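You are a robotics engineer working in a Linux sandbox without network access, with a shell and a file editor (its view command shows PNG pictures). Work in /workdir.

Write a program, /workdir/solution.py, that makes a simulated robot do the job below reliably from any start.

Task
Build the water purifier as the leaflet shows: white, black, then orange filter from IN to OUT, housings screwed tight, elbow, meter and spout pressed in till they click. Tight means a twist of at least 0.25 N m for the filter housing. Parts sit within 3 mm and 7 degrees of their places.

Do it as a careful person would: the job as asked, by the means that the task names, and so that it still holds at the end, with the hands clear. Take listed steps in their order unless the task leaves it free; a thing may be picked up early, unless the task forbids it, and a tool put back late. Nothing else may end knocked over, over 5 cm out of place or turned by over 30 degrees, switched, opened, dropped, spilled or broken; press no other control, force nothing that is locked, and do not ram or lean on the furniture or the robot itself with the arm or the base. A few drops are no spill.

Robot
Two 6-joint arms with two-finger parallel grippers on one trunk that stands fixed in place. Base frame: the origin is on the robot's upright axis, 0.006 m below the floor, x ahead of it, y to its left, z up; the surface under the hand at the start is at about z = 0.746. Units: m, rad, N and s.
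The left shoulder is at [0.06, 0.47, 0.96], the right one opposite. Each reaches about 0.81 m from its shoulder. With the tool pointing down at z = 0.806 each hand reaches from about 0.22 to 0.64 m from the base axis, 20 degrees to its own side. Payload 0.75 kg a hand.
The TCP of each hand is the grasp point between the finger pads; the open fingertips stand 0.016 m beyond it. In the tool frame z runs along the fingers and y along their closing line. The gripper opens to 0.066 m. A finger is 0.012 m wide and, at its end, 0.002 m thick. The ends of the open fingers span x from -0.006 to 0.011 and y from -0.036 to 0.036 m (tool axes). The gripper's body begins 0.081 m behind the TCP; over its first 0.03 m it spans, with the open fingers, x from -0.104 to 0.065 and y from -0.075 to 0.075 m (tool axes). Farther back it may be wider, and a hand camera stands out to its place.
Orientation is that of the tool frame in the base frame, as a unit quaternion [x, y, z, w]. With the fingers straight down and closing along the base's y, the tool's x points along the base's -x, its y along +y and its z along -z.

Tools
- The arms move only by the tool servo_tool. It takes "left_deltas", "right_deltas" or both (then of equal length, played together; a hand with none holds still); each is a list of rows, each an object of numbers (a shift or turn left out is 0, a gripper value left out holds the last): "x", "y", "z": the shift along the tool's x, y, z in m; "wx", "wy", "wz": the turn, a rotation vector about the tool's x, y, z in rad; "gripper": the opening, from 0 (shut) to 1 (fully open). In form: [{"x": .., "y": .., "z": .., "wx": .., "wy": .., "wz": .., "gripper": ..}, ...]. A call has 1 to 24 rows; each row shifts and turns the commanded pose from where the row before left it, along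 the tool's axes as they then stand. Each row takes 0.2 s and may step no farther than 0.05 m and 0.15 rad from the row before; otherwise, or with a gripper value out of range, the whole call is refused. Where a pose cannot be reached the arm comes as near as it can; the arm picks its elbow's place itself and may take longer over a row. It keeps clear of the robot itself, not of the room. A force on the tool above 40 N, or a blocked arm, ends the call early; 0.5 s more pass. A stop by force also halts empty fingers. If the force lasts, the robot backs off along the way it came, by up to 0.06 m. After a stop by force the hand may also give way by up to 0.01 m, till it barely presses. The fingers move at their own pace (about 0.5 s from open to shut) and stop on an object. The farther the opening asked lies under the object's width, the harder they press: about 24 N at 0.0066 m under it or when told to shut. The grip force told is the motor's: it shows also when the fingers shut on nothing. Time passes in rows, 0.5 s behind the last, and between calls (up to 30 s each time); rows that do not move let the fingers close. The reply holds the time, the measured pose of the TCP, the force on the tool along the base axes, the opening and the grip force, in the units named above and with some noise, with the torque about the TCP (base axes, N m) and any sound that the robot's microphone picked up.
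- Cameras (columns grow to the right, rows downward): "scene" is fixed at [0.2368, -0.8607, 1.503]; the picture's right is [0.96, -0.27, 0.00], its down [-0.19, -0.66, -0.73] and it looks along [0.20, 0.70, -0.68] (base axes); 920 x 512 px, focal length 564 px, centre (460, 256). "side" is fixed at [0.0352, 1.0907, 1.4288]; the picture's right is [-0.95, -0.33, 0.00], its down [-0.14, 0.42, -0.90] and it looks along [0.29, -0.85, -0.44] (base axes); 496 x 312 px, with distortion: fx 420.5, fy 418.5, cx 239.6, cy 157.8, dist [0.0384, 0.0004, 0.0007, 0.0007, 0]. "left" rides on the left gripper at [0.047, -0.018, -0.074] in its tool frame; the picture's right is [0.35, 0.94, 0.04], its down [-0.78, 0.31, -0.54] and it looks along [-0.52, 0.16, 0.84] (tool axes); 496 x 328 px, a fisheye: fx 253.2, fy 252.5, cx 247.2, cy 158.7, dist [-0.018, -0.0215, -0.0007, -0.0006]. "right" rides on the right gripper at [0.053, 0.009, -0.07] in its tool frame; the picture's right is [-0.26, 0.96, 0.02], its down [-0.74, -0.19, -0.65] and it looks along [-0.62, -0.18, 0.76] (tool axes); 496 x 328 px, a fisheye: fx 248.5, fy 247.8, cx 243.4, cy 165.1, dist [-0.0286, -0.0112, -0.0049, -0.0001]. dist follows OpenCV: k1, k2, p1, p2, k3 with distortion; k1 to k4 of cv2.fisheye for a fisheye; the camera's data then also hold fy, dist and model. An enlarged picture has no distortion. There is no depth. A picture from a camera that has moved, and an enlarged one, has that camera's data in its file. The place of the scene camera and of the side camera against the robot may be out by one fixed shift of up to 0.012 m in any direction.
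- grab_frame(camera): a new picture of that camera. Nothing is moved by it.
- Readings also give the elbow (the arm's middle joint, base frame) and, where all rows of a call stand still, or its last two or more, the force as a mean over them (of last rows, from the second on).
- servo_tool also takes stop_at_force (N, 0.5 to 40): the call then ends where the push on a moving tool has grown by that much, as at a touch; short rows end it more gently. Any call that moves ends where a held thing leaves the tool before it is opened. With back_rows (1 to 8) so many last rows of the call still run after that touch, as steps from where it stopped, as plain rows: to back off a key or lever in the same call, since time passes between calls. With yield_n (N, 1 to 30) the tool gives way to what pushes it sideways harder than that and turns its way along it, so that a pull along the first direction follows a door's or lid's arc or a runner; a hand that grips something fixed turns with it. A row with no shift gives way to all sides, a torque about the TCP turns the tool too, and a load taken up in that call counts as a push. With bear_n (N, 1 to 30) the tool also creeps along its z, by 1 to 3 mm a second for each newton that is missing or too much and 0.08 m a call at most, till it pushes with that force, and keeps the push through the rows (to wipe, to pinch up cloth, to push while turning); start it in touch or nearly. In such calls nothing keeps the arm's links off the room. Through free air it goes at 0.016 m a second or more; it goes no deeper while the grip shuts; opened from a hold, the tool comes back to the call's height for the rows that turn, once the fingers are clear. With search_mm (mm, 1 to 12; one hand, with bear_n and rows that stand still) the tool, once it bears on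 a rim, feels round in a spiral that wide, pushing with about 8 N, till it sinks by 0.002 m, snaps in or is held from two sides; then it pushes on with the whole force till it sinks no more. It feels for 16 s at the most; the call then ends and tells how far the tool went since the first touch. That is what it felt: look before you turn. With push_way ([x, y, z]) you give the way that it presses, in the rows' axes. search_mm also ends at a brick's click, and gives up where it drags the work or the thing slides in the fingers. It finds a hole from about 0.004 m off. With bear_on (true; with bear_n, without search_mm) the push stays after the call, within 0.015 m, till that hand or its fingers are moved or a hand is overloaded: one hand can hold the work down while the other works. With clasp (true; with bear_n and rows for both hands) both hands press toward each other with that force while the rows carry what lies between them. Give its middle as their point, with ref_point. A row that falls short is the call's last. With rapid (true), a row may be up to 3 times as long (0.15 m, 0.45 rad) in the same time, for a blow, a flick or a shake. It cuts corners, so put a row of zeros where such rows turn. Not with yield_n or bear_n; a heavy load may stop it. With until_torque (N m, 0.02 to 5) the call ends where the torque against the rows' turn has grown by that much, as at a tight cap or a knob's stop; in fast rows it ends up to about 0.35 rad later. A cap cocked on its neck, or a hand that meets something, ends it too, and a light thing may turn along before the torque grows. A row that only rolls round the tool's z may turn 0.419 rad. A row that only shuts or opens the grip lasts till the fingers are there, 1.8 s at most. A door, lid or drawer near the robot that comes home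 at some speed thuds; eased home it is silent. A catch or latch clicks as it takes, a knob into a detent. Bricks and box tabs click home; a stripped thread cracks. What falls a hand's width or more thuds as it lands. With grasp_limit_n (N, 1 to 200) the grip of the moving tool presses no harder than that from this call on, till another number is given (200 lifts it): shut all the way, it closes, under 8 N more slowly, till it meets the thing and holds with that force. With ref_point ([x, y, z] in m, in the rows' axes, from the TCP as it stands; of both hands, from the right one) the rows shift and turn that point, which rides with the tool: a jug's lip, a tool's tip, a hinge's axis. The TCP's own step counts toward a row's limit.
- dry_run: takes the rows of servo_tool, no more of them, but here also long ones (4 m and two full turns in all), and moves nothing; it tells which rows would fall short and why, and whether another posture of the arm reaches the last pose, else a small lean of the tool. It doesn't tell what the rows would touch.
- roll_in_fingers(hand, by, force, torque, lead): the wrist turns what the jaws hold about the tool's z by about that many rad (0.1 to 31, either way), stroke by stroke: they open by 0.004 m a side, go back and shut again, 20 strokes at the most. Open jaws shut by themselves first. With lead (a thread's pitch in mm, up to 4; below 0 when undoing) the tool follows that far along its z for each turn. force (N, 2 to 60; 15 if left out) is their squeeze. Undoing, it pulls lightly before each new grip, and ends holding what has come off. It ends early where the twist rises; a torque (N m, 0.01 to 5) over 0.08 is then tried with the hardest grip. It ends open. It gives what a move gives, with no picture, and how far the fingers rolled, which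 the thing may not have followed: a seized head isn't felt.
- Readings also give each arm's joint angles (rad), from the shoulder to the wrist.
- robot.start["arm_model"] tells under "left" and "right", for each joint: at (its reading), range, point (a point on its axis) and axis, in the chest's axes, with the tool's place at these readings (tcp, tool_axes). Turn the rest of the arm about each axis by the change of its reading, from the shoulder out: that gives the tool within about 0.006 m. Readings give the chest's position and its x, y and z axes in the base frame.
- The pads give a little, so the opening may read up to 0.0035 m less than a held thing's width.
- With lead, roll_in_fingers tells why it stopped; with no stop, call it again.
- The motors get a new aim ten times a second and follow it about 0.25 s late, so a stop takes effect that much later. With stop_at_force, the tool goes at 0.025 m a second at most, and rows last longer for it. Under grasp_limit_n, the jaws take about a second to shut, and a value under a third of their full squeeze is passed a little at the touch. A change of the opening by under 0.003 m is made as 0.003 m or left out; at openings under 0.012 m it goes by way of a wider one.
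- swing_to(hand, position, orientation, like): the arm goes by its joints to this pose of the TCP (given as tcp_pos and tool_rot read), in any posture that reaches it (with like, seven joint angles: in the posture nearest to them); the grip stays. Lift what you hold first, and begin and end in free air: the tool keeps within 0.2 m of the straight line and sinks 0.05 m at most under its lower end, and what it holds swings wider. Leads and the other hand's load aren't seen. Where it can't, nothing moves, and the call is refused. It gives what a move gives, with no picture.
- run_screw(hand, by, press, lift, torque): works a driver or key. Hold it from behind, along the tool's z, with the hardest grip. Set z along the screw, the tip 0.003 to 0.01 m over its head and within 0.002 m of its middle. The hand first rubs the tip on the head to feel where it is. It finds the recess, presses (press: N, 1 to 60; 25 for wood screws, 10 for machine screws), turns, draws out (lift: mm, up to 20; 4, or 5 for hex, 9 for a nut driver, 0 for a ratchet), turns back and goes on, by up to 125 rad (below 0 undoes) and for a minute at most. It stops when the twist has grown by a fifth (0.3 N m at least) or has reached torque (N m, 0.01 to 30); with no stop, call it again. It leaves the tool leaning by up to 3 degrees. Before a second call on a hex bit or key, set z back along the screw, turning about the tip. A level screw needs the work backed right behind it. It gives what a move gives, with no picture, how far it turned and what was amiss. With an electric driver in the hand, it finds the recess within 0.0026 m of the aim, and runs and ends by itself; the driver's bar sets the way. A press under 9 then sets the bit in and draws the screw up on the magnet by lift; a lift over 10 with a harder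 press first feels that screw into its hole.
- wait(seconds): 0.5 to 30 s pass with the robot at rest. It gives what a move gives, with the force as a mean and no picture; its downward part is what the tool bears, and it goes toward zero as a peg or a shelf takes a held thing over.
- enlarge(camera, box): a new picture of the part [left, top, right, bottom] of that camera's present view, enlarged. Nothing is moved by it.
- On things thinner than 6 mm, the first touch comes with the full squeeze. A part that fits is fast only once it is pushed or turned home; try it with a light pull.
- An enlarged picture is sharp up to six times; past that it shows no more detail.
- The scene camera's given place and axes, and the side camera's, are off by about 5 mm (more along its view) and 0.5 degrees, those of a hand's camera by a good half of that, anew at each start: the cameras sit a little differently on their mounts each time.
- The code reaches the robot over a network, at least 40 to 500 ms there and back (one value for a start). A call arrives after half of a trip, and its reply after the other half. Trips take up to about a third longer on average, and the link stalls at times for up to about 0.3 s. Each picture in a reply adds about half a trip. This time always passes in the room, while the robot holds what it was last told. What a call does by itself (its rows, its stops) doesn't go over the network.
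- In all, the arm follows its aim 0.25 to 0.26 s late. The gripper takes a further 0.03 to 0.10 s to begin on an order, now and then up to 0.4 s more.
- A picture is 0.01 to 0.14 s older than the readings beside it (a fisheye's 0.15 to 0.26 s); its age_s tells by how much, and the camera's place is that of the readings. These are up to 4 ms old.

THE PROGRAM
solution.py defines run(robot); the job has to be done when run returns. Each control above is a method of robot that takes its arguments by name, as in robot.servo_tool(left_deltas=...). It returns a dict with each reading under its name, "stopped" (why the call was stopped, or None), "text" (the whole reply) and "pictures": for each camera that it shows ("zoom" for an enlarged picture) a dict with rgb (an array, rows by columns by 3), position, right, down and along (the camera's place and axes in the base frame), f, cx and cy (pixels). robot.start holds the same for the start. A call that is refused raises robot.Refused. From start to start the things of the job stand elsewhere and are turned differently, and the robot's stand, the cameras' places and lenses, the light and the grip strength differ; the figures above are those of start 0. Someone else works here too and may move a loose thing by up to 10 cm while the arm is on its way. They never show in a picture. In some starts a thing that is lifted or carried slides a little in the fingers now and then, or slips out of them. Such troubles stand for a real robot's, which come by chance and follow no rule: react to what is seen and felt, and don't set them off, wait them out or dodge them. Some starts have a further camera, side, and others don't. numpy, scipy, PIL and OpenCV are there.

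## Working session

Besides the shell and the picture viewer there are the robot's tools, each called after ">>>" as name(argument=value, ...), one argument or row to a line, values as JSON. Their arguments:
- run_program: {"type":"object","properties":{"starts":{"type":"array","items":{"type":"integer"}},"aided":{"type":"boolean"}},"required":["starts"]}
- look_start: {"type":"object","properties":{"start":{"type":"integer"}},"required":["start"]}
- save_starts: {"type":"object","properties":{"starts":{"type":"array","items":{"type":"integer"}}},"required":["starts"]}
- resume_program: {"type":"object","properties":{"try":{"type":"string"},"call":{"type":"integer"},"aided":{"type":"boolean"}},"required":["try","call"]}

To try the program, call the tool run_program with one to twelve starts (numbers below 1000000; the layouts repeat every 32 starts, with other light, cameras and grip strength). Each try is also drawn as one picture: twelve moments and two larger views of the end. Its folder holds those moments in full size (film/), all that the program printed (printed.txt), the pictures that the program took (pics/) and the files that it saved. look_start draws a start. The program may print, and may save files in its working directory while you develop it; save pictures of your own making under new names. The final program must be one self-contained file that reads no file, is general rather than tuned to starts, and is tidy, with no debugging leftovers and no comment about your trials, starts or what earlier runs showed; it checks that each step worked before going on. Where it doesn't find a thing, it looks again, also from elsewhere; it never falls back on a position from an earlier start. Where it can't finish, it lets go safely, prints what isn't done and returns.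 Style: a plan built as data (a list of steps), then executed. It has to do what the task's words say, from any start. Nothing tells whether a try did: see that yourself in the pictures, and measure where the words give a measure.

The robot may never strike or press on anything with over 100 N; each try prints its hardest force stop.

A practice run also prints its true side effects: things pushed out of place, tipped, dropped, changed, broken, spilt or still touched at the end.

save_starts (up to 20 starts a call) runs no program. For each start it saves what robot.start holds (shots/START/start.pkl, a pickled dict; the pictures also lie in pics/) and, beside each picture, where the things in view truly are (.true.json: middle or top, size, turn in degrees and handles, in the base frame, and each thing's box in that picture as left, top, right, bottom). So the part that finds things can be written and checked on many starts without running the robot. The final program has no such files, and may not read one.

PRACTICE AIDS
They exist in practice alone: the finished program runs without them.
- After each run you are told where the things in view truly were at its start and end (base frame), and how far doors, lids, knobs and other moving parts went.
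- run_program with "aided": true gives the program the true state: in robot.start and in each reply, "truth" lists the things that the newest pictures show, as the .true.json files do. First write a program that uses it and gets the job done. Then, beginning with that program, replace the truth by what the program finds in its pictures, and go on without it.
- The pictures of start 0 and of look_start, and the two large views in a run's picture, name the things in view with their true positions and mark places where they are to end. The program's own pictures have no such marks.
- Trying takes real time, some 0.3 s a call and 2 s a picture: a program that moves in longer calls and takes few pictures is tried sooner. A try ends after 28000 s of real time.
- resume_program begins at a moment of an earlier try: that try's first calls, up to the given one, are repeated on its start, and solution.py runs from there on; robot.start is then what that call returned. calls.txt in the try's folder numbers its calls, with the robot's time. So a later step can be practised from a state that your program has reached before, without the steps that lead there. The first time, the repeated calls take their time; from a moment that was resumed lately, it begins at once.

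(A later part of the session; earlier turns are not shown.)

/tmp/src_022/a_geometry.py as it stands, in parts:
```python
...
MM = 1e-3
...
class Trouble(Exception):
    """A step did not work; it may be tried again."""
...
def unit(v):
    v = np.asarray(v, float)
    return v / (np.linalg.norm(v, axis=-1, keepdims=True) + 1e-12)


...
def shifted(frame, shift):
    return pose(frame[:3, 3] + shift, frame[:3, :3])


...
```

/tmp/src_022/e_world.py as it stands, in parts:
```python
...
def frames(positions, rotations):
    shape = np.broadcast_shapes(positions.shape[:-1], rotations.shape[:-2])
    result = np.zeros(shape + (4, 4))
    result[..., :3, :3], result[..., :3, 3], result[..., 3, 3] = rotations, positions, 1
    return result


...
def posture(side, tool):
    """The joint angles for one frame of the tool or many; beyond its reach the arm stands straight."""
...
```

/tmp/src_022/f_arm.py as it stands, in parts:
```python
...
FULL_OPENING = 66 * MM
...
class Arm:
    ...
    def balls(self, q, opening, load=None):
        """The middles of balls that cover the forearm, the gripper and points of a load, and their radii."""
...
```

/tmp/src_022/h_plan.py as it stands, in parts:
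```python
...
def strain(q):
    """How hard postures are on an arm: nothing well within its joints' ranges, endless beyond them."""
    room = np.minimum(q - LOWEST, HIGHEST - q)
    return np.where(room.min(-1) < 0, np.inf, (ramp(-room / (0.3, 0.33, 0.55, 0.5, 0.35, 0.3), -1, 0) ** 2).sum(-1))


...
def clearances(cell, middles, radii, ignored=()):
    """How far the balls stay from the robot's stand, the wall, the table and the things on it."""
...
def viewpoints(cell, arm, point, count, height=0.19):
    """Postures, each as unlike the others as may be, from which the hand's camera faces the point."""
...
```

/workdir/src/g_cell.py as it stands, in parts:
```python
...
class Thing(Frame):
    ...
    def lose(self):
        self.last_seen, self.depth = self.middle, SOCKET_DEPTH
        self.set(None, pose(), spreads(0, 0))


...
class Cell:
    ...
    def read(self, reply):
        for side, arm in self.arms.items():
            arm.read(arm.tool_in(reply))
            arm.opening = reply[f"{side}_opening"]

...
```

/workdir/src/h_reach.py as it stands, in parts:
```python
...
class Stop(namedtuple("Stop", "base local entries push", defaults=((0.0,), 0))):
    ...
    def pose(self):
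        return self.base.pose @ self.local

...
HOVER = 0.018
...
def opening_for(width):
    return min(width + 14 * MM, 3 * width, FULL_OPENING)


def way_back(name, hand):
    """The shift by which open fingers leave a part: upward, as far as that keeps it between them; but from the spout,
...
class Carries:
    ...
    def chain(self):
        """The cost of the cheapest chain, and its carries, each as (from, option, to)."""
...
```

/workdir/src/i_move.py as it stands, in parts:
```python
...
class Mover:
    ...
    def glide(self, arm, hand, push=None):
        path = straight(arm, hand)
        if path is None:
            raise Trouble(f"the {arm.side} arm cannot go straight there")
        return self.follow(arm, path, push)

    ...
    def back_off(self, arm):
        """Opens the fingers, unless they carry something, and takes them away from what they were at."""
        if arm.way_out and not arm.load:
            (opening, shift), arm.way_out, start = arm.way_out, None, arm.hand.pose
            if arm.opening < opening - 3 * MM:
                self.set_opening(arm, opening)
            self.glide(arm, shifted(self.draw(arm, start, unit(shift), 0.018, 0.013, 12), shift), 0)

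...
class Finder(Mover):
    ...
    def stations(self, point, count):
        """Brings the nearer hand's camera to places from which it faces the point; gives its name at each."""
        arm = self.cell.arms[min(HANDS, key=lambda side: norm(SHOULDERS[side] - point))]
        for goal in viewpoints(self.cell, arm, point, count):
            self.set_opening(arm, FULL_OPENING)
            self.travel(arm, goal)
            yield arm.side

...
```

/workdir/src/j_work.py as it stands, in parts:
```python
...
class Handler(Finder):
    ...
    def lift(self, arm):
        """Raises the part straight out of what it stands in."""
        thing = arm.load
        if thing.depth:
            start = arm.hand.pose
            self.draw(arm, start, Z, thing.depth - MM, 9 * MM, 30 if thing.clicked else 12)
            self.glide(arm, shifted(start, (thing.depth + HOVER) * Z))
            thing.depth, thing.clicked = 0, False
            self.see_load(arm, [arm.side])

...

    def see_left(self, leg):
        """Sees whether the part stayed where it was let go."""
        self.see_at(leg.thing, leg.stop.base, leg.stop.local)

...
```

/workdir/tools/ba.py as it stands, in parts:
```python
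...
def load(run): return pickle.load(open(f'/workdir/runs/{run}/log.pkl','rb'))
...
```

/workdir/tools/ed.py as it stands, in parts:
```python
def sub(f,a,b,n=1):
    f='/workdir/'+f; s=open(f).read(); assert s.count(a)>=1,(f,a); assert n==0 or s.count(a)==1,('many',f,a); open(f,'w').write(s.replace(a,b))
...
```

```bash
cd /workdir && cat src/i_move.py src/k_run.py
```

```text
# ------------------------------------------------------------------------------------------------------ moving

def trimmed(trim, aside, most):
    """A sideways correction of the aim, once the hand is found so far aside of its line."""
    return np.clip(trim - unit(aside) * max(norm(aside) - MM, 0), -most, most)


class Mover:
    """Moves the arms, one at a time."""

    def __init__(self, robot):
        self.robot, self.cell = robot, Cell(robot)
        self.parkings = {side: parking(self.cell, arm) for side, arm in self.cell.arms.items()}

    def servo(self, arm, rows, **options):
        """Plays the rows up to their end or a stop; gives the last reply."""
        for first in range(0, len(rows), 24):
            held_at = arm.opening
            reply = self.robot.servo_tool(**{f"{arm.side}_deltas": rows[first:first + 24]}, **options)
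            self.cell.read(reply)
            if reply["stopped"]:
                arm.drive.lose_command(arm.joints.read)
            if arm.load:
                arm.load.clicked |= any(sound in str(reply.get("heard")) for sound in ("snap", "click"))
                if arm.opening < 0.3 * held_at or "left the tool" in (reply["stopped"] or ""):
                    thing, arm.load, arm.way_out = arm.load, None, (0, BACKING * Z)
                    thing.lose()
                    raise Trouble(f"the {thing.name} slipped out of the fingers")
            if reply["stopped"]:
                break
        return reply

    def follow(self, arm, path, push=None, **options):
        """Takes the arm through the postures: in free air, or else in touch and pushing down that hard."""
        before = arm.joints.read
        path = np.clip(path, LOWEST - 0.08, HIGHEST + 0.08) - arm.joints.offsets
        reply = self.servo(arm, arm.drive.rows(before, path, push or 0) + [{}], **options)
        if push is None and (reply["stopped"] or not arm.drive.learn(before, arm.joints.read)):
            raise Trouble(f"something held the {arm.side} arm up")
        return reply

    def glide(self, arm, hand, push=None):
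        path = straight(arm, hand)
        if path is None:
            raise Trouble(f"the {arm.side} arm cannot go straight there")
        return self.follow(arm, path, push)

    def set_opening(self, arm, opening):
        self.servo(arm, [{"gripper": float(np.clip(opening / FULL_OPENING, 0, 1))}])

    def draw(self, arm, start, way, length, step, hardest):
        """Takes the hand out of a tight place, step by step along a line from the start. Where it catches, it eases
        off, is steered back to the line and pulls harder. Gives the start as it had to be aimed at."""
        trim, pull, gone = np.zeros(3), 0, 0
        while gone < length:
            self.glide(arm, shifted(start, (gone + step) * way + trim), -pull)
            moved = (arm.hand.pose - start)[:3, 3]
            before, gone = gone, moved @ way
            trim = trimmed(trim, moved - gone * way, 5 * MM)
            if gone - before < step / 5:
                self.glide(arm, shifted(start, (gone - MM) * way + trim), 0)
                if pull >= hardest:
                    raise Trouble(f"the {arm.side} hand is caught")
                pull += 6
        return shifted(start, trim)

    def back_off(self, arm):
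        """Opens the fingers, unless they carry something, and takes them away from what they were at."""
        if arm.way_out and not arm.load:
            (opening, shift), arm.way_out, start = arm.way_out, None, arm.hand.pose
            if arm.opening < opening - 3 * MM:
                self.set_opening(arm, opening)
            self.glide(arm, shifted(self.draw(arm, start, unit(shift), 0.018, 0.013, 12), shift), 0)

    def park(self, *arms):
        for arm in arms:
            if np.abs(arm.q - self.parkings[arm.side]).max() > 0.25:
                self.follow(arm, route(self.cell, arm, self.parkings[arm.side], 0.9))

    def park_both(self):
        self.park(*self.cell.arms.values())

    def travel(self, arm, goal):
        self.park(*(other for other in self.cell.arms.values() if other is not arm))
        self.follow(arm, route(self.cell, arm, goal, 0.7 if arm.load else 0.9))


# ----------------------------------------------------------------------------------------------------- finding

class Finder(Mover):
    """Finds the things, and finds them again."""

    def survey(self):
        cell = self.cell
        self.park_both()
        for name in cell.fixed_cameras:
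            if len(cell.known) < len(cell.things):
                cell.survey(name, cell.panorama(name))
        if not (cell.manifold.parent or self.locate(cell.manifold)):
            raise Trouble("the manifold was not found")
        cell.watch(cell.manifold, cell.fixed_cameras)

    def calibrate(self, side):
        """Learns the errors of an arm and of its camera from views of the manifold and of the fingers."""
        cell, arm, good = self.cell, self.cell.arms[side], 0
        point = apply(cell.manifold.pose, np.array([-0.03, 0.04 if side == "left" else -0.04, 0]))
        for i, goal in enumerate(viewpoints(cell, arm, point, 7)):
            self.set_opening(arm, FULL_OPENING if i % 2 == 0 else 40 * MM)
            self.travel(arm, goal)
            view = cell.panorama(side)
            if i < 4:
                cell.see_fingers(view, arm)
            good += bool(cell.see(view, cell.manifold))
            if good > 3:
                cell.survey(side, view)
        if good < 4:
            raise Trouble(f"the {side} hand's camera did not see the manifold often enough")

    def stations(self, point, count):
        """Brings the nearer hand's camera to places from which it faces the point; gives its name at each."""
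        arm = self.cell.arms[min(HANDS, key=lambda side: norm(SHOULDERS[side] - point))]
        for goal in viewpoints(self.cell, arm, point, count):
            self.set_opening(arm, FULL_OPENING)
            self.travel(arm, goal)
            yield arm.side

    def views(self, last_seen):
        """Views that may show a missing thing, the likeliest first, each with the region to search."""
        cell, level = self.cell, self.cell.table.pose[2, 3]
        if last_seen is not None:
            for name in self.stations(np.r_[last_seen[:2], level], 2):
                yield name, cell.panorama(name), (last_seen, 0.14)
        self.park_both()
        for name in cell.fixed_cameras:
            yield name, cell.panorama(name), None
        for y, x in itertools.product((0.1, 0.4, -0.15, -0.5), (0.38, 0.68)):
            for name in self.stations(np.array([x, y, level]), 1):
                yield name, cell.panorama(name), (np.array([x, y]), 0.22)

    def see_in_port(self, thing, local):
        """Tells whether a bent fitting is seen near that pose on the manifold. One view may mistake its turn, so it is
        looked at from five sides, and the median of what they tell is taken."""
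        cell, twists = self.cell, []
        thing.set(cell.manifold, local, PORT_DOUBT)
        self.park_both()
        for name in itertools.chain(cell.fixed_cameras, self.stations(thing.middle, 5 - len(cell.fixed_cameras))):
            if any(cell.watch(thing, [name], [cell.manifold], 0.08)):
                twists.append(twist_between(local, thing.local))
            thing.set(cell.manifold, local, PORT_DOUBT)
        if len(twists) > 1:
            thing.set(cell.manifold, nudged(local, np.median(twists, axis=0)), spreads(0.4, np.array([0.5, 0.5, 0.8])))
        return len(twists) > 1

    def see_at(self, thing, base, local):
        """Tells whether the thing is seen near that pose on the base; if not, it counts as lost."""
        cell = self.cell
        thing.set(base, local, rest_doubt(thing.kind, local, 3, 4) if base is cell.table else SEAT_DOUBT)
        near = [side for side in HANDS if norm(cell.cameras[side].pose[:3, 3] - thing.middle) < 0.45]
        if base is cell.table:
            seen = any(cell.watch(thing, near)) or any(cell.watch(thing, cell.fixed_cameras))
        elif thing.kind.round:
            seen = any(cell.watch(thing, near + cell.fixed_cameras, [base], max(0.05, thing.shape.bounds[1] + 0.02)))
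        else:
            seen = self.see_in_port(thing, local)
        if not seen:
            thing.lose()
        return seen

    def locate(self, thing, guess=None):
        """Looks for a lost thing at the guess, a base and a pose on it, and in every way that it may have come to rest."""
        cell = self.cell
        for name, view, near in self.views(thing.last_seen):
            if guess:
                self.see_at(thing, *guess)
            if not thing.parent and thing.name in FITTINGS:
                cell.search_sockets(name, view, thing)
            if not thing.parent:
                cell.search(name, view, [thing], thing.kind.downs, near)
            if thing.parent:
                return True
        thing.blanks.clear()
        return False

    def find_the_rest(self):
        """Looks from elsewhere for the parts that the first views did not show."""
        cell, views = self.cell, self.views(None)
        while cell.missing and (found := next(views, None)):
            cell.survey(*found[:2])
        cell.mark_ground()


# ---------------------------------------------------------------------------------------------------- the plan

Step = namedtuple("Step", "words action arguments", defaults=((),))


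def on_boss(part, colour, height, entries, release, push):
    return Seat(part, "manifold", (0, BOSSES[colour], height), 0, entries, release, push)


def in_port(part, port, yaw, depth, release_depth, push):
    x, y, top = PORTS[port]
    return Seat(part, "manifold", (x, y, top - depth), yaw, (top,), top - release_depth, push)


RING_STEPS = [Step(f"lay a ring round the {colour} filter's boss", Builder.place,
                   [on_boss("ring", colour, 0, (17,), 17, 0)]) for colour in BOSSES]
FILTER_STEPS = [Step(f"set the {colour} filter on its spigot", Builder.place,
                     [on_boss(f"{colour} filter", colour, 16, (32,), 16, 12)]) for colour in BOSSES]
PLUG_STEPS = [Step(f"push a plug into the {colour} filter", Builder.place,
                   [Seat("plug", f"{colour} filter", (0, 0, 86.5), 0, (95,), 86.5, 24)]) for colour in BOSSES]
HOUSING_STEPS = [Step(f"screw a housing tight over the {colour} filter", Builder.screw_on,
                      [on_boss("housing", colour, 5, (120, 16), 11, 4)]) for colour in ("black", "white", "orange")]
PORT_STEPS = [
    Step("put the strainer into IN", Builder.place, [in_port("strainer", "IN", 0, 38, 7, 0)]),
    Step("put the restrictor into OUT", Builder.place, [in_port("restrictor", "OUT", 0, 38, 7, 0)]),
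    Step("click the elbow into IN", Builder.click_in, [in_port("elbow", "IN", 90, 17, 17, 30)]),
    Step("click the meter into its port", Builder.click_in, [in_port("meter", "METER", 0, 17, 17, 30)]),
    Step("click the spout into OUT", Builder.click_in, [in_port("spout", "OUT", 180, 17, 17, 30)]),
]
SPOUT_AHEAD = Step("bring the spout over early if the meter would bar its way", Builder.stand_loosely,
                   [PORT_STEPS[4].arguments[0].loosely, PORT_STEPS[3].arguments[0]])
SEATS = [step.arguments[0] for step in FILTER_STEPS + PLUG_STEPS + HOUSING_STEPS + PORT_STEPS]
SET_ASIDE = Step("set aside the parts that would get out of reach", Builder.set_aside, [SEATS])
WITHDRAW = Step("take the hands away", Builder.withdraw)
PLAN = [
    Step("look over the table", Builder.survey),
    *(Step(f"learn the errors of the {side} arm", Builder.calibrate, [side]) for side in HANDS),
    Step("find the remaining parts", Builder.find_the_rest),
    *RING_STEPS,
    SET_ASIDE,
    *FILTER_STEPS,
    *PLUG_STEPS,
    SET_ASIDE,
    *HOUSING_STEPS,
    *PORT_STEPS[:3],
    SPOUT_AHEAD,
    *PORT_STEPS[3:],
    WITHDRAW,
]
ATTEMPTS = 12


def attempt(builder, step):
    """Does the step, again after each mishap; gives the last mishap if it could not be done."""
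    mishap = None
    for _ in range(ATTEMPTS):
        try:
            builder.free_hands()
            step.action(builder, *step.arguments)
            return None
        except Exception as trouble:
            mishap = trouble
    return mishap


def run(robot):
    builder = Builder(robot)
    for done, step in enumerate(PLAN):
        mishap = attempt(builder, step)
        if mishap:
            attempt(builder, WITHDRAW)
            print(f"Stopped, because {mishap}. Not done: {'; '.join(step.words for step in PLAN[done:-1])}.")
            return
    print("The purifier is built.")
```

```bash
cd /workdir && cat src/h_plan.py; cat exp/spout.py; cat /tmp/g2.py
```

```text
# ---------------------------------------------------------------------------------------------------- planning

def strain(q):
    """How hard postures are on an arm: nothing well within its joints' ranges, endless beyond them."""
    room = np.minimum(q - LOWEST, HIGHEST - q)
    return np.where(room.min(-1) < 0, np.inf, (ramp(-room / (0.3, 0.33, 0.55, 0.5, 0.35, 0.3), -1, 0) ** 2).sum(-1))


def gaps_to(shape, place, middles, radii):
    """How far the balls stay from the shape, if that is less than 4 cm."""
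    local = apply(inverse(place), middles)
    near = np.linalg.norm(local - shape.bounds[0], axis=-1) - radii < shape.bounds[1] + 0.04
    gaps = np.full(near.shape, 0.04)
    gaps[near] = np.minimum(shape.distance(local[near]) - np.broadcast_to(radii, near.shape)[near], 0.04)
    return gaps


def clearances(cell, middles, radii, ignored=()):
    """How far the balls stay from the robot's stand, the wall, the table and the things on it."""
    gaps = np.minimum(middles[..., 2] - cell.table.pose[2, 3], WORK_AREA[1, 0] - middles[..., 0]) - radii
    gaps = np.minimum(gaps, gaps_to(stand_shape(), pose(), middles, radii))
    for thing in cell.known:
        if thing not in ignored:
            gaps = np.minimum(gaps, gaps_to(thing.shape, thing.pose, middles, radii))
    return gaps


def retreats(side, q):
    """Postures that lead away from this one: up, back along the tool, and up about the shoulder."""
    start, postures = tool_at(side, q), [q]
    for rise, back in ((0.04, 0), (0.09, 0), (0.15, 0), (0.22, 0), (0.015, 0.04), (0.07, 0.07), (0.14, 0.12)):
        tool = shifted(start, rise * Z - back * start[:3, 2])
        wrist = apply(tool, -HAND_LENGTH * Z) - SHOULDERS[side]
        tool = shifted(tool, -unit(wrist) * max(norm(wrist) - 0.6, 0))
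        postures.append(np.clip(posture(side, tool), np.minimum(LOWEST, q), np.maximum(HIGHEST, q)))
    return postures + [angles - (0, 0.25, 0, 0, 0, 0) for angles in postures[::2]]


def paced(side, corners, pace):
    """Postures a row apart along the corners, which start and end gently."""
    dense = np.vstack([np.linspace(a, b, 20, endpoint=False) for a, b in zip(corners, corners[1:])] + [corners[-1]])
    tools = tool_at(side, dense)
    steps = np.maximum(step_size(tools[:-1], tools[1:]), np.abs(np.diff(dense, axis=0)).max(1) / 0.2)
    lengths = np.r_[0, np.cumsum(steps)]
    rows = np.arange(int(lengths[-1] / pace) + 3)
    speeds = np.minimum(np.minimum((rows + 1) / 2, (rows[::-1] + 0.5) / 2.5), 1)
    marks = np.cumsum(speeds) / speeds.sum() * lengths[-1]
    return np.stack([np.interp(marks, lengths, angles) for angles in dense.T], -1)


def straight(arm, hand):
    """The postures, if any, that take the hand to that frame while the foot of its load, or else itself, goes straight."""
    guide = arm.load.local if arm.load else pose()
    start, end = arm.hand.pose @ guide, hand @ guide
    twist, shares = twist_between(start, end), np.linspace(0, 1, int(step_size(start, end) / 0.3) + 2)
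    path = arm.posture(np.array([nudged(start, twist * share) for share in shares]) @ inverse(guide))
    return path[1:] if np.abs(np.diff(path, axis=0)).max() < 0.6 else None


def route(cell, arm, goal, pace):
    """The postures of a way to the goal that keeps the arm and its load clear of everything; a tight way is slow."""
    load = apply(arm.load.local, arm.load.shape.skin) if arm.load else None
    nodes = np.array(retreats(arm.side, arm.q) + retreats(arm.side, goal)[::-1])
    ends, radii = arm.balls(nodes[[0, -1]], arm.opening, load)
    end_gaps = clearances(cell, ends, radii, [arm.load]).min(1)

    def shortfall(a, b):
        middles = arm.balls(paced(arm.side, [a, b], 0.4), arm.opening, load)[0]
        gaps = clearances(cell, middles, radii, [arm.load]).min(1)
        moves = np.linalg.norm(middles[:, None] - ends, axis=-1).max(-1)
        wanted = np.minimum((end_gaps - 2 * MM + 0.12 * moves).min(1), 0.035)
        return np.where(gaps < np.minimum(wanted, 0.4 * wanted + MM), np.inf, np.maximum(wanted - gaps, 0)).max()

    tools, shortfalls = tool_at(arm.side, nodes), {}
    costs = 1 + np.maximum(step_size(tools[:, None], tools), np.abs(nodes[:, None] - nodes).max(-1) / 0.2)
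    while True:
        trail, chain = dijkstra(costs, indices=0, return_predecessors=True)[1], [len(nodes) - 1]
        while trail[chain[0]] >= 0:
            chain.insert(0, trail[chain[0]])
        if chain[0]:
            raise Trouble("no free way for the arm")
        unchecked = [edge for edge in itertools.pairwise(chain) if edge not in shortfalls]
        if not unchecked:
            tightness = max(shortfalls[edge] for edge in itertools.pairwise(chain)) / 0.01
            return paced(arm.side, nodes[chain], pace / (1 + tightness))
        for edge in unchecked:
            shortfalls[edge] = shortfall(*nodes[list(edge)])
            costs[edge] += 1.5 * shortfalls[edge] / MM


def parking(cell, arm):
    """A posture beside the table in which the arm hides little of it from the fixed cameras."""
    spots = np.stack(np.meshgrid(np.linspace(0.25, 0.8, 12), np.linspace(-0.65, 0.55, 25), TABLE_HEIGHT), -1)

    def hidden_share(q, name):
        eye = cell.cameras[name].pose[:3, 3]
        return arm_shape(arm.side, q).hides(spots.reshape(-1, 3), eye, 0.02).mean()

    headings = spin(2, np.arange(60, 111, 10) * DEG * (1 if arm.side == "left" else -1))
    postures = posture(arm.side, frames(SHOULDERS[arm.side] + headings @ (0.25, 0, 0.14), headings @ turn(np.pi * Y)))
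    costs = [0.01 * abs(q[0]) + sum(hidden_share(q, name) * (1 if name == "scene" else 0.4) for name in cell.fixed_cameras)
             for q in postures]
    return postures[np.argmin(costs)]


def viewpoints(cell, arm, point, count, height=0.19):
    """Postures, each as unlike the others as may be, from which the hand's camera faces the point."""
    random, outward = np.random.default_rng(1), yaw_of(point - SHOULDERS[arm.side])
    rotations = (spin(2, outward + random.uniform(-0.9, 0.9, 900)) @ spin(1, np.pi - random.uniform(-0.2, 0.9, 900))
                 @ spin(2, random.uniform(-np.pi, np.pi, 900)))
    lens = arm.camera.local
    ray = unit(lens[:3, 2] - 0.15 * lens[:3, 1])
    q = posture(arm.side, frames(point - rotations @ lens[:3, 3] - rotations @ ray * random.uniform(0.27, 0.42, (900, 1)),
                                 rotations))
    middles, radii = arm.balls(q, FULL_OPENING)
    fine = (strain(q) < 0.3) & ((middles[..., 2] - radii).min(1) > cell.table.pose[2, 3] + height)
    q = q[fine][clearances(cell, middles[fine], radii).min(1) > 0.039]
    chosen = list(q[np.argsort(np.abs(q - arm.q).sum(1))[:1]])
    while 0 < len(chosen) < min(count, len(q)):
        unlike = np.linalg.norm((q[:, None] - chosen) * (1, 2, 1.5, 1.2, 1.2, 0.5), axis=2).min(1)
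        chosen.append(q[unlike.argmax()])
    return sorted(chosen, key=lambda angles: angles[5])
ATTEMPTS=4
def handsnap(w,arm,tag):
    os.makedirs('snap',exist_ok=True); p=w.cell.enlarge(arm.side,np.array([130,60]),np.array([390,327]))
    cv2.imwrite('snap/%04d_%s.jpg'%(DEV.calls,tag),p['rgb'][...,::-1])
@patch(Mover,'servo')
def _(old,w,arm,rows,**k):
    if DEV.words and rows[0].get('gripper')==0: handsnap(w,arm,'open')
    r=old(w,arm,rows,**k)
    if DEV.words and (arm.opening<.015 or (rows[0].get('gripper',1)<.5 and norm((arm.hand.pose-w.cell.named('spout')[0].pose)[:3,3])<.06)): handsnap(w,arm,'op%d'%(arm.opening/MM)+('click' if r.get('heard') else ''))
    return r
def trial(w,seat,again):
    t=w.cell.named('spout')[0]
    w.bring(seat.loosely,lambda f: seat.takes(f))
    DEV.words=True; w.click_in(seat); DEV.words=False; t.fitted=False
def run(robot):
    w=run_steps(robot,PLAN[:4],final=False)
    w.cell.named('restrictor')[0].fitted=True
    seat=PORT_STEPS[4].arguments[0]
    run_steps(robot,[Step('trial',trial,[seat,i]) for i in range(3)],w,first=4)
exec(open('/workdir/tools/off.py').read())
def per(run,tag,lo,hi):
  out=[]
  for call,name in looks(run,'spout',lo,hi):
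    w=state(run,tag); c=w.cell; t=c.named('spout')[0]
    for a in c.arms.values(): a.joints.read=w.parkings[a.side]; a.opening=.066
    v=view_at(c,run,call,name); DEV.calls=call
    t.set(c.manifold,P(-78,-125,21,180),PORT_DOUBT)
    c.see(v,c.manifold); os.system('rm -f fit/%04d*'%call); ok=c.see(v,t); f=DEV.fit and DEV.fit[0]
    e=unit(apply(inverse(t.pose),v.camera.pose[:3,3])-(0.02,0,.08))
    out.append('%s%+.1f(%.1f el%.0f y%.1f e%.2f)'%(name[:2] if ok else 'XX',(rel(c,t)[5])%360-180,np.sqrt(c.estimate.doubt(t,c.manifold)[1][5,5])/DEG,np.arcsin(e[2])/DEG,e[1],f.edge_share if f else 0))
  print(run,*out)
for s in (2,3,5,14,6,8,15):
    run='023_start%d'%s; n=[int(l.split()[0]) for l in open(f'/workdir/runs/{run}/log.txt') if 'SEEN spout' in l][-1]; per(run,'s23',n-12,n)
for n in (188,233,333): per('024_start2','s4',n-13,n)
```

```bash
cd /workdir && sed -n 1,230p src/g_cell.py
```

```text
# ---------------------------------------------------------------------------------------------------- the cell

TABLE_HEIGHT = 0.746
SOCKET_DEPTH = 0.016
WORK_AREA = np.array([(0.18, -0.8), (0.95, 0.7)])
ANYWHERE = spreads(np.array([100, 100, 0]), 0)
SEAT_DOUBT = spreads(np.array([1, 1, 3]), np.array([2, 2, 4]))
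PORT_DOUBT = spreads(np.array([1, 1, 2]), np.array([2.5, 2.5, 9]))
INSERTS, FITTINGS = ("strainer", "restrictor"), ("elbow", "meter", "spout")
FIXTURES = ("manifold", "leaflet", "holder", "rack")
PARTS = ("housing", "housing", "housing", "white filter", "black filter", "orange filter", "ring", "ring", "ring",
         "meter", "plug", "plug", "plug", "elbow", "restrictor", "strainer", "spout")

Sighting = namedtuple("Sighting", "worth fit place twin")


class Thing(Frame):
    """A thing of the job. It has no parent while its place is unknown; its depth is the rise that frees it."""

    def __init__(self, estimate, name):
        super().__init__(estimate, None, pose(), spreads(0, 0))
        self.name, self.depth, self.clicked, self.fitted = name, SOCKET_DEPTH, False, False
        self.last_seen, self.blanks = None, []

    @property
    def kind(self):
        return KINDS[self.name]

    @property
    def shape(self):
        return self.kind.shape

    @property
    def middle(self):
        return apply(self.pose, self.shape.bounds[0])

    def loosen_about(self, point, doubt):
        """Adds a doubt whose turns go about a point, which is given in the thing's own frame."""
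        arm = lever(-self.local[:3, :3] @ point)
        self.loosen(arm @ doubt @ arm.T)

    def lose(self):
        self.last_seen, self.depth = self.middle, SOCKET_DEPTH
        self.set(None, pose(), spreads(0, 0))


def rest_doubt(kind, place, shift, yaw):
    """The doubt of a thing that rests on a level face, from that of its shift (mm) and of its yaw (degrees)."""
    if abs(place[2, 2]) > 0.99:
        return spreads(np.array([shift, shift, 0.3]), np.array([0.1, 0.1, 0 if kind.round else yaw]))
    tilt = 0.4 if kind.round and abs(place[2, 2]) < 0.1 else 5
    return spreads(np.array([shift, shift, 0.3 * tilt + 0.2]), np.array([tilt, tilt, yaw]))


def in_the_way(screen, screen_place, shape, place):
    """Whether the screen may hide some of the shape from a camera at the origin."""
    (a, a_radius), (b, b_radius) = screen.bounds, shape.bounds
    a, b = apply(screen_place, a), apply(place, b)
    if norm(a) < a_radius or norm(b) < b_radius:
        return True
    return (norm(a) - a_radius < norm(b) + b_radius
            and angle_between(a, b) < np.arcsin(a_radius / norm(a)) + np.arcsin(b_radius / norm(b)))


class Cell:
    """What is known of the table, the things on it, the cameras and the arms, and the looking that tells it."""

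    def __init__(self, robot):
        self.robot, self.estimate = robot, Estimate()
        self.table = Frame(self.estimate, None, pose(TABLE_HEIGHT * Z), spreads(10 * Z, 0))
        self.arms = {side: Arm(self.estimate, side, robot.start) for side in HANDS}
        self.lenses = dict(robot.start["pictures"])
        self.fixed_cameras = [name for name in self.lenses if name not in HANDS]
        self.cameras = {name: Frame(self.estimate, None, picture_pose(self.lenses[name]), spreads(10, 0.6))
                        for name in self.fixed_cameras}
        self.cameras.update({side: arm.camera for side, arm in self.arms.items()})
        self.things = [Thing(self.estimate, name) for name in FIXTURES + PARTS]
        self.manifold, self.leaflet, self.holder, self.rack = self.things[:len(FIXTURES)]
        self.ground = None

    @property
    def known(self):
        return [thing for thing in self.things if thing.parent]

    @property
    def missing(self):
        return [thing for thing in self.things if not thing.parent and thing.name in PARTS]

    @property
    def loose(self):
        return [thing for thing in self.known if thing.parent is self.table and thing.name in PARTS]

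    def named(self, name):
        return [thing for thing in self.things if thing.name == name]

    def arm_with(self, thing):
        return next((arm for arm in self.arms.values() if arm.load is thing), None)

    @contextlib.contextmanager
    def without(self, things):
        """Leaves these loose things out of account for a while."""
        for thing in things:
            thing.parent = None
        try:
            yield
        finally:
            for thing in things:
                thing.parent = self.table

    def mark_ground(self):
        """The table is known to lie at least between the things that stand on it."""
        self.ground = ConvexHull([thing.middle[:2] for thing in self.known if thing is not self.leaflet])

    def read(self, reply):
        for side, arm in self.arms.items():
            arm.read(arm.tool_in(reply))
            arm.opening = reply[f"{side}_opening"]

    def enlarge(self, name, low, high):
        size = np.array(self.lenses[name]["rgb"].shape[1::-1])
        low, high = np.maximum(low, 0), np.minimum(high, size)
        if (high - low).min() < 16:
            return None
        picture = self.robot.enlarge(camera=name, box=[int(edge) for edge in (*low, *high)])["pictures"]["zoom"]
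        if name in HANDS:
            self.arms[name].read(picture_pose(picture) @ inverse(self.arms[name].mount))
        return picture

    def photo(self, name, point, radius):
        """A view of the ball round the point, or None if that camera does not face it."""
        lens, (x, y, z) = self.lenses[name], apply(inverse(self.cameras[name].pose), point)
        if z < 0.02:
            return None
        off = np.arctan2(np.hypot(x, y), z) if lens.get("model") == "fisheye" else np.hypot(x, y) / z
        pixel = lens["f"] * off * unit((x, y)) + (lens["cx"], lens["cy"])
        half = np.clip(lens["f"] * np.arctan(radius / norm((x, y, z))), 20, 170)
        picture = self.enlarge(name, pixel - half, pixel + half)
        return picture and View(picture, self.cameras[name])

    def panorama(self, name):
        """A view of all that the camera shows; a fixed camera's is pieced together from enlarged pictures."""
        lens = self.lenses[name]
        size, centre = np.array(lens["rgb"].shape[1::-1]), np.array([lens["cx"], lens["cy"]])
        if name in HANDS:
            return View(self.enlarge(name, size * (0.12, 0.03), size * (0.88, 0.97)), self.cameras[name])
        zoom = int(np.clip(round(1200 / lens["f"]), 2, 3))
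        whole = {"rgb": cv2.resize(lens["rgb"], None, fx=zoom, fy=zoom) * 0, "f": zoom * lens["f"],
                 "cx": zoom * centre[0], "cy": zoom * centre[1]}
        for corner in itertools.product(range(zoom), repeat=2):
            tile = self.enlarge(name, size * corner / zoom - 6, size * np.add(corner, 1) / zoom + 6)
            scale = whole["f"] / tile["f"]
            warp = np.c_[scale * np.eye(2), zoom * centre - 0.5 - scale * (np.array([tile["cx"], tile["cy"]]) - 0.5)]
            cv2.warpAffine(tile["rgb"], warp, whole["rgb"].shape[1::-1], whole["rgb"], cv2.INTER_CUBIC,
                           cv2.BORDER_TRANSPARENT)
        return View(whole, self.cameras[name])

    def screens(self, camera, but=None):
        """The shapes that may hide something from the camera, and their places in its frame."""
        screens = [(thing.shape, thing.pose) for thing in self.known if thing is not but]
        screens += [screen for arm in self.arms.values() for screen in arm.screens(camera is arm.camera)]
        back = inverse(camera.pose)
        return [(shape, back @ place) for shape, place in screens]

    def screens_for(self, camera, thing, place):
        return [screen for screen in self.screens(camera, thing) if in_the_way(*screen, thing.shape, place)]

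    def showing(self, name, points, but=None):
        """The share of the points that lie open to the camera."""
        lens, points = self.lenses[name], apply(inverse(self.cameras[name].pose), points)
        limits = np.array(lens["rgb"].shape[1::-1]) / 2 / lens["f"]
        limits = np.tan(limits) if lens.get("model") == "fisheye" else limits
        shown = (np.abs(points[:, :2]) < limits * points[:, 2:]).all(1)
        for screen, place in self.screens(self.cameras[name], but):
            back = inverse(place)
            shown[shown] = ~screen.hides(apply(back, points[shown]), back[:3, 3])
        return shown.mean()

    def see(self, view, thing):
        """Takes in what the view shows of the thing: True if it is there, False if not, None if that can't be told."""
        expected, doubt = self.estimate.doubt(thing, view.camera)
        screens = self.screens_for(view.camera, thing, expected)
        sight = view.sight(thing.shape, expected, screens)
        if sight.weights.sum() < 10 or sight.share < (0.03 if thing is self.manifold else 0.15):
            return None
        twins = thing.kind.twins if thing.parent is self.table else ()
        fit, twin = view.find_any(thing.shape, expected, doubt, screens, twins)
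        if convincing(fit):
            thing.hand_over(thing.parent, twin)
            if self.estimate.take_fit(thing, view.camera, fit, 40):
                return True
        return False if sight.share > 0.5 else None

    def see_fingers(self, view, arm):
        expected, doubt = self.estimate.doubt(arm.hand, view.camera)
        fit = view.find(fingers_shape(round(arm.opening / MM)), expected, doubt)
        return convincing(fit) and self.estimate.take_fit(arm.hand, view.camera, fit, 40)

    def watch(self, thing, cameras, others=(), radius=None):
        """Looks closely at the thing, and at the others beside it; gives the verdicts of the cameras that have one."""
        verdicts = []
        for name in cameras:
            if self.showing(name, apply(thing.pose, thing.shape.edges[::4, :3]), thing) > 0.15:
                view = self.photo(name, thing.middle, radius or thing.shape.bounds[1] + 0.015)
                if view:
                    for other in others:
                        self.see(view, other)
                    verdicts.append(self.see(view, thing))
        return [verdict for verdict in verdicts if verdict is not None]

    def levels(self, spots):
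        """How high above the table a thing would rest at each of the spots, which are given in the table's frame."""
        levels = np.zeros(len(spots))
        for base, low, high, height in ((self.rack, (-30, -125), (30, 125), RACK_HEIGHT),
                                        (self.manifold, (-100, -147), (40, 147), MANIFOLD_HEIGHT)):
            if base.parent:
                local = apply(inverse(base.local), spots)[:, :2] / MM
                levels[((local > low) & (local < high)).all(1)] = height * MM
        return levels

    def cells(self, view, thing, step, near, level):
        """The spots where the thing might rest in the view, in the table's frame, and their pixels."""
        low, high = WORK_AREA if near is None else np.clip([near[0][:2] - near[1], near[0][:2] + near[1]], *WORK_AREA)
        spots = np.stack(np.meshgrid(*(np.arange(a, b, step) for a, b in zip(low, high)), [0]), -1).reshape(-1, 3)
        spots[:, 2] = self.levels(spots) if level is None else level
        points = apply(inverse(view.camera.pose) @ self.table.pose, spots + min(thing.shape.bounds[1] / 2, 0.03) * Z)
        spots, points = spots[view.shows(points)], points[view.shows(points)]
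        pixels = view.project(points)
        if thing.shape.chief_colour and len(spots):
            unlike = (view.layer(thing.shape.chief_colour, 2) < 0.45).astype(np.uint8)
```

```bash
cd /workdir && timeout 500 python3 /tmp/g2.py 2>&1 | tail -12
```

```text
023_start2 sc+2.5(1.0 el41 y0.8 e0.88) si+0.1(1.9 el23 y0.9 e0.81) ri-1.1(0.5 el60 y0.1 e0.74) ri+5.6(0.4 el49 y0.1 e0.80) ri+5.5(0.6 el64 y-0.4 e0.82)
023_start3 sc-0.8(0.6 el44 y0.6 e0.81) si+2.3(1.1 el23 y0.8 e0.88) ri+1.2(0.5 el60 y0.2 e0.73) ri+1.3(0.4 el51 y0.1 e0.91) ri-1.5(1.4 el21 y0.9 e0.82)
023_start5 sc+0.5(1.3 el42 y0.7 e0.81) si+7.2(1.0 el24 y-0.7 e0.68) ri+0.4(0.6 el52 y0.4 e0.79) ri+0.9(0.6 el59 y-0.4 e0.83) ri+0.8(0.5 el12 y-0.2 e0.86)
023_start14 sc+3.8(0.8 el39 y0.7 e0.82) si+5.9(4.1 el13 y-1.0 e0.82) ri+0.6(1.2 el23 y0.9 e0.81) ri+4.9(0.5 el56 y0.2 e0.75) ri+8.9(0.4 el39 y0.0 e0.73)
023_start6 sc+1.8(0.9 el39 y0.7 e0.75) si+2.3(4.8 el11 y-1.0 e0.86) ri+3.2(1.1 el47 y0.7 e0.80) ri+3.5(0.5 el46 y0.2 e0.90) ri+3.5(0.7 el66 y-0.4 e0.88)
023_start8 sc+2.4(0.7 el48 y-0.6 e0.85) si+2.6(1.2 el30 y0.8 e0.90) ri-5.0(0.7 el57 y0.0 e0.86) ri+2.2(0.5 el56 y0.3 e0.82) ri+2.4(0.9 el47 y-0.6 e0.72)
023_start15 sc+4.1(0.9 el50 y0.6 e0.75) si+9.5(2.2 el22 y-0.9 e0.95) ri+6.3(0.4 el80 y-0.0 e0.83) ri+1.6(0.6 el49 y0.5 e0.76) ri+3.4(1.0 el59 y-0.5 e0.83)
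024_start2 sc+4.7(1.1 el41 y0.8 e0.84) si+4.7(1.9 el22 y0.9 e0.72) ri-1.4(0.6 el59 y0.1 e0.79) ri+8.0(0.4 el49 y0.1 e0.86) ri+7.6(0.6 el64 y-0.4 e0.78)
024_start2 sc+4.7(1.1 el41 y0.8 e0.84) si+2.9(2.0 el24 y0.9 e0.81) ri+7.3(0.5 el58 y0.2 e0.91) ri+7.6(0.4 el49 y0.1 e0.83) ri+7.5(0.6 el65 y-0.4 e0.86)
024_start2 sc+4.7(1.1 el41 y0.8 e0.83) si+4.7(1.9 el22 y0.9 e0.72) ri+7.3(0.5 el56 y0.2 e0.85) ri+8.0(0.4 el48 y0.1 e0.83) ri+7.4(0.6 el65 y-0.4 e0.80)
```

```bash
cd /workdir && cat tools/ed.py && python3 - <<'E'
exec(open('tools/ed.py').read())
sub('src/h_plan.py','''def viewpoints(cell, arm, point, count, height=0.19):
    """Postures, each as unlike the others as may be, from which the hand's camera faces the point."""
''','''def viewpoints(cell, arm, point, count, across=None):
    """Postures, each as unlike the others as may be, from which the hand's camera faces the point.

    A flat thing's turn shows best from above and aslant: across is the normal of its plane."""
''')
sub('src/h_plan.py','''    ray = unit(lens[:3, 2] - 0.15 * lens[:3, 1])
    q = posture(arm.side, frames(point - rotations @ lens[:3, 3] - rotations @ ray * random.uniform(0.27, 0.42, (900, 1)),
                                 rotations))
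    middles, radii = arm.balls(q, FULL_OPENING)
    fine = (strain(q) < 0.3) & ((middles[..., 2] - radii).min(1) > cell.table.pose[2, 3] + height)
    q = q[fine][clearances(cell, middles[fine], radii).min(1) > 0.039]
''','''    rays, ranges = rotations @ unit(lens[:3, 2] - 0.15 * lens[:3, 1]), random.uniform(0.27, 0.42, (900, 1))
    q = posture(arm.side, frames(point - rotations @ lens[:3, 3] - rays * ranges, rotations))
    middles, radii = arm.balls(q, FULL_OPENING)
    fine = (strain(q) < 0.3) & ((middles[..., 2] - radii).min(1) > cell.table.pose[2, 3] + 0.19)
    fine[fine] = clearances(cell, middles[fine], radii).min(1) > 0.039
    best = fine if across is None else fine & (rays[:, 2] < -0.65) & (np.abs(np.abs(rays @ across) - 0.47) < 0.2)
    q = q[best if best.sum() >= count else fine]
''')
sub('src/i_move.py','def stations(self, point, count):','def stations(self, point, count, across=None):')
sub('src/i_move.py','for goal in viewpoints(self.cell, arm, point, count):','for goal in viewpoints(self.cell, arm, point, count, across):')
sub('src/i_move.py','''        for name in itertools.chain(cell.fixed_cameras, self.stations(thing.middle, 5 - len(cell.fixed_cameras))):
''','''        stations = self.stations(thing.middle, 5 - len(cell.fixed_cameras), thing.pose[:3, 1])
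        for name in itertools.chain(cell.fixed_cameras, stations):
''')
sub('src/i_move.py','''                arm.load.clicked |= any(sound in str(reply.get("heard")) for sound in ("snap", "click"))
''','''                heard = str(reply.get("heard"))
                arm.load.clicked = "pop" not in heard and (arm.load.clicked or "snap" in heard or "click" in heard)
''')
sub('src/j_work.py','''            self.glide(arm, shifted(start, (thing.depth + HOVER) * Z))
            thing.depth, thing.clicked = 0, False
''','''            if thing.clicked:
                self.leave_load(arm)
                raise Trouble(f"the {thing.name} sits askew and does not come out again")
            self.glide(arm, shifted(start, (thing.depth + HOVER) * Z))
            thing.depth = 0
''')
sub('src/j_work.py','''        thing.lose()
        arm.load, arm.way_out = None, (opening_for(arm.opening + MM), way_back(thing.name, arm.hand.pose))
        return self.back_off(arm)
''','''        return self.leave_load(arm)
''')
sub('src/j_work.py','''    def see_left(self, leg):''','''    def leave_load(self, arm):
        """Opens the fingers and backs off; the part will have to be looked for."""
        thing, arm.load = arm.load, None
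        thing.lose()
        arm.way_out = opening_for(arm.opening + MM), way_back(thing.name, arm.hand.pose)
        self.back_off(arm)

    def see_left(self, leg):''')
E
grep -n "heard" -r runs/02[234]_start*/log.txt | awk '{print $NF}' | sort | uniq -c | sort -rn | head; grep -h -i "heard" runs/024_start14/log.txt | head; grep -n "viewpoints\|height=" src/*.py tools/*.py | head -20
```

```text
def sub(f,a,b,n=1):
    f='/workdir/'+f; s=open(f).read(); assert s.count(a)>=1,(f,a); assert n==0 or s.count(a)==1,('many',f,a); open(f,'w').write(s.replace(a,b))
def between(f,a,b,new):
    f='/workdir/'+f; s=open(f).read(); i=s.index(a); j=s.index(b,i+1) if b else len(s); open(f,'w').write(s[:i]+new+s[j:])
src/h_plan.py:107:def viewpoints(cell, arm, point, count, across=None):
src/i_move.py:109:        for i, goal in enumerate(viewpoints(cell, arm, point, 7)):
src/i_move.py:124:        for goal in viewpoints(self.cell, arm, point, count, across):
src/j_work.py:276:    def has(self, thing, height=1.8 * MM, angle=5 * DEG):
```

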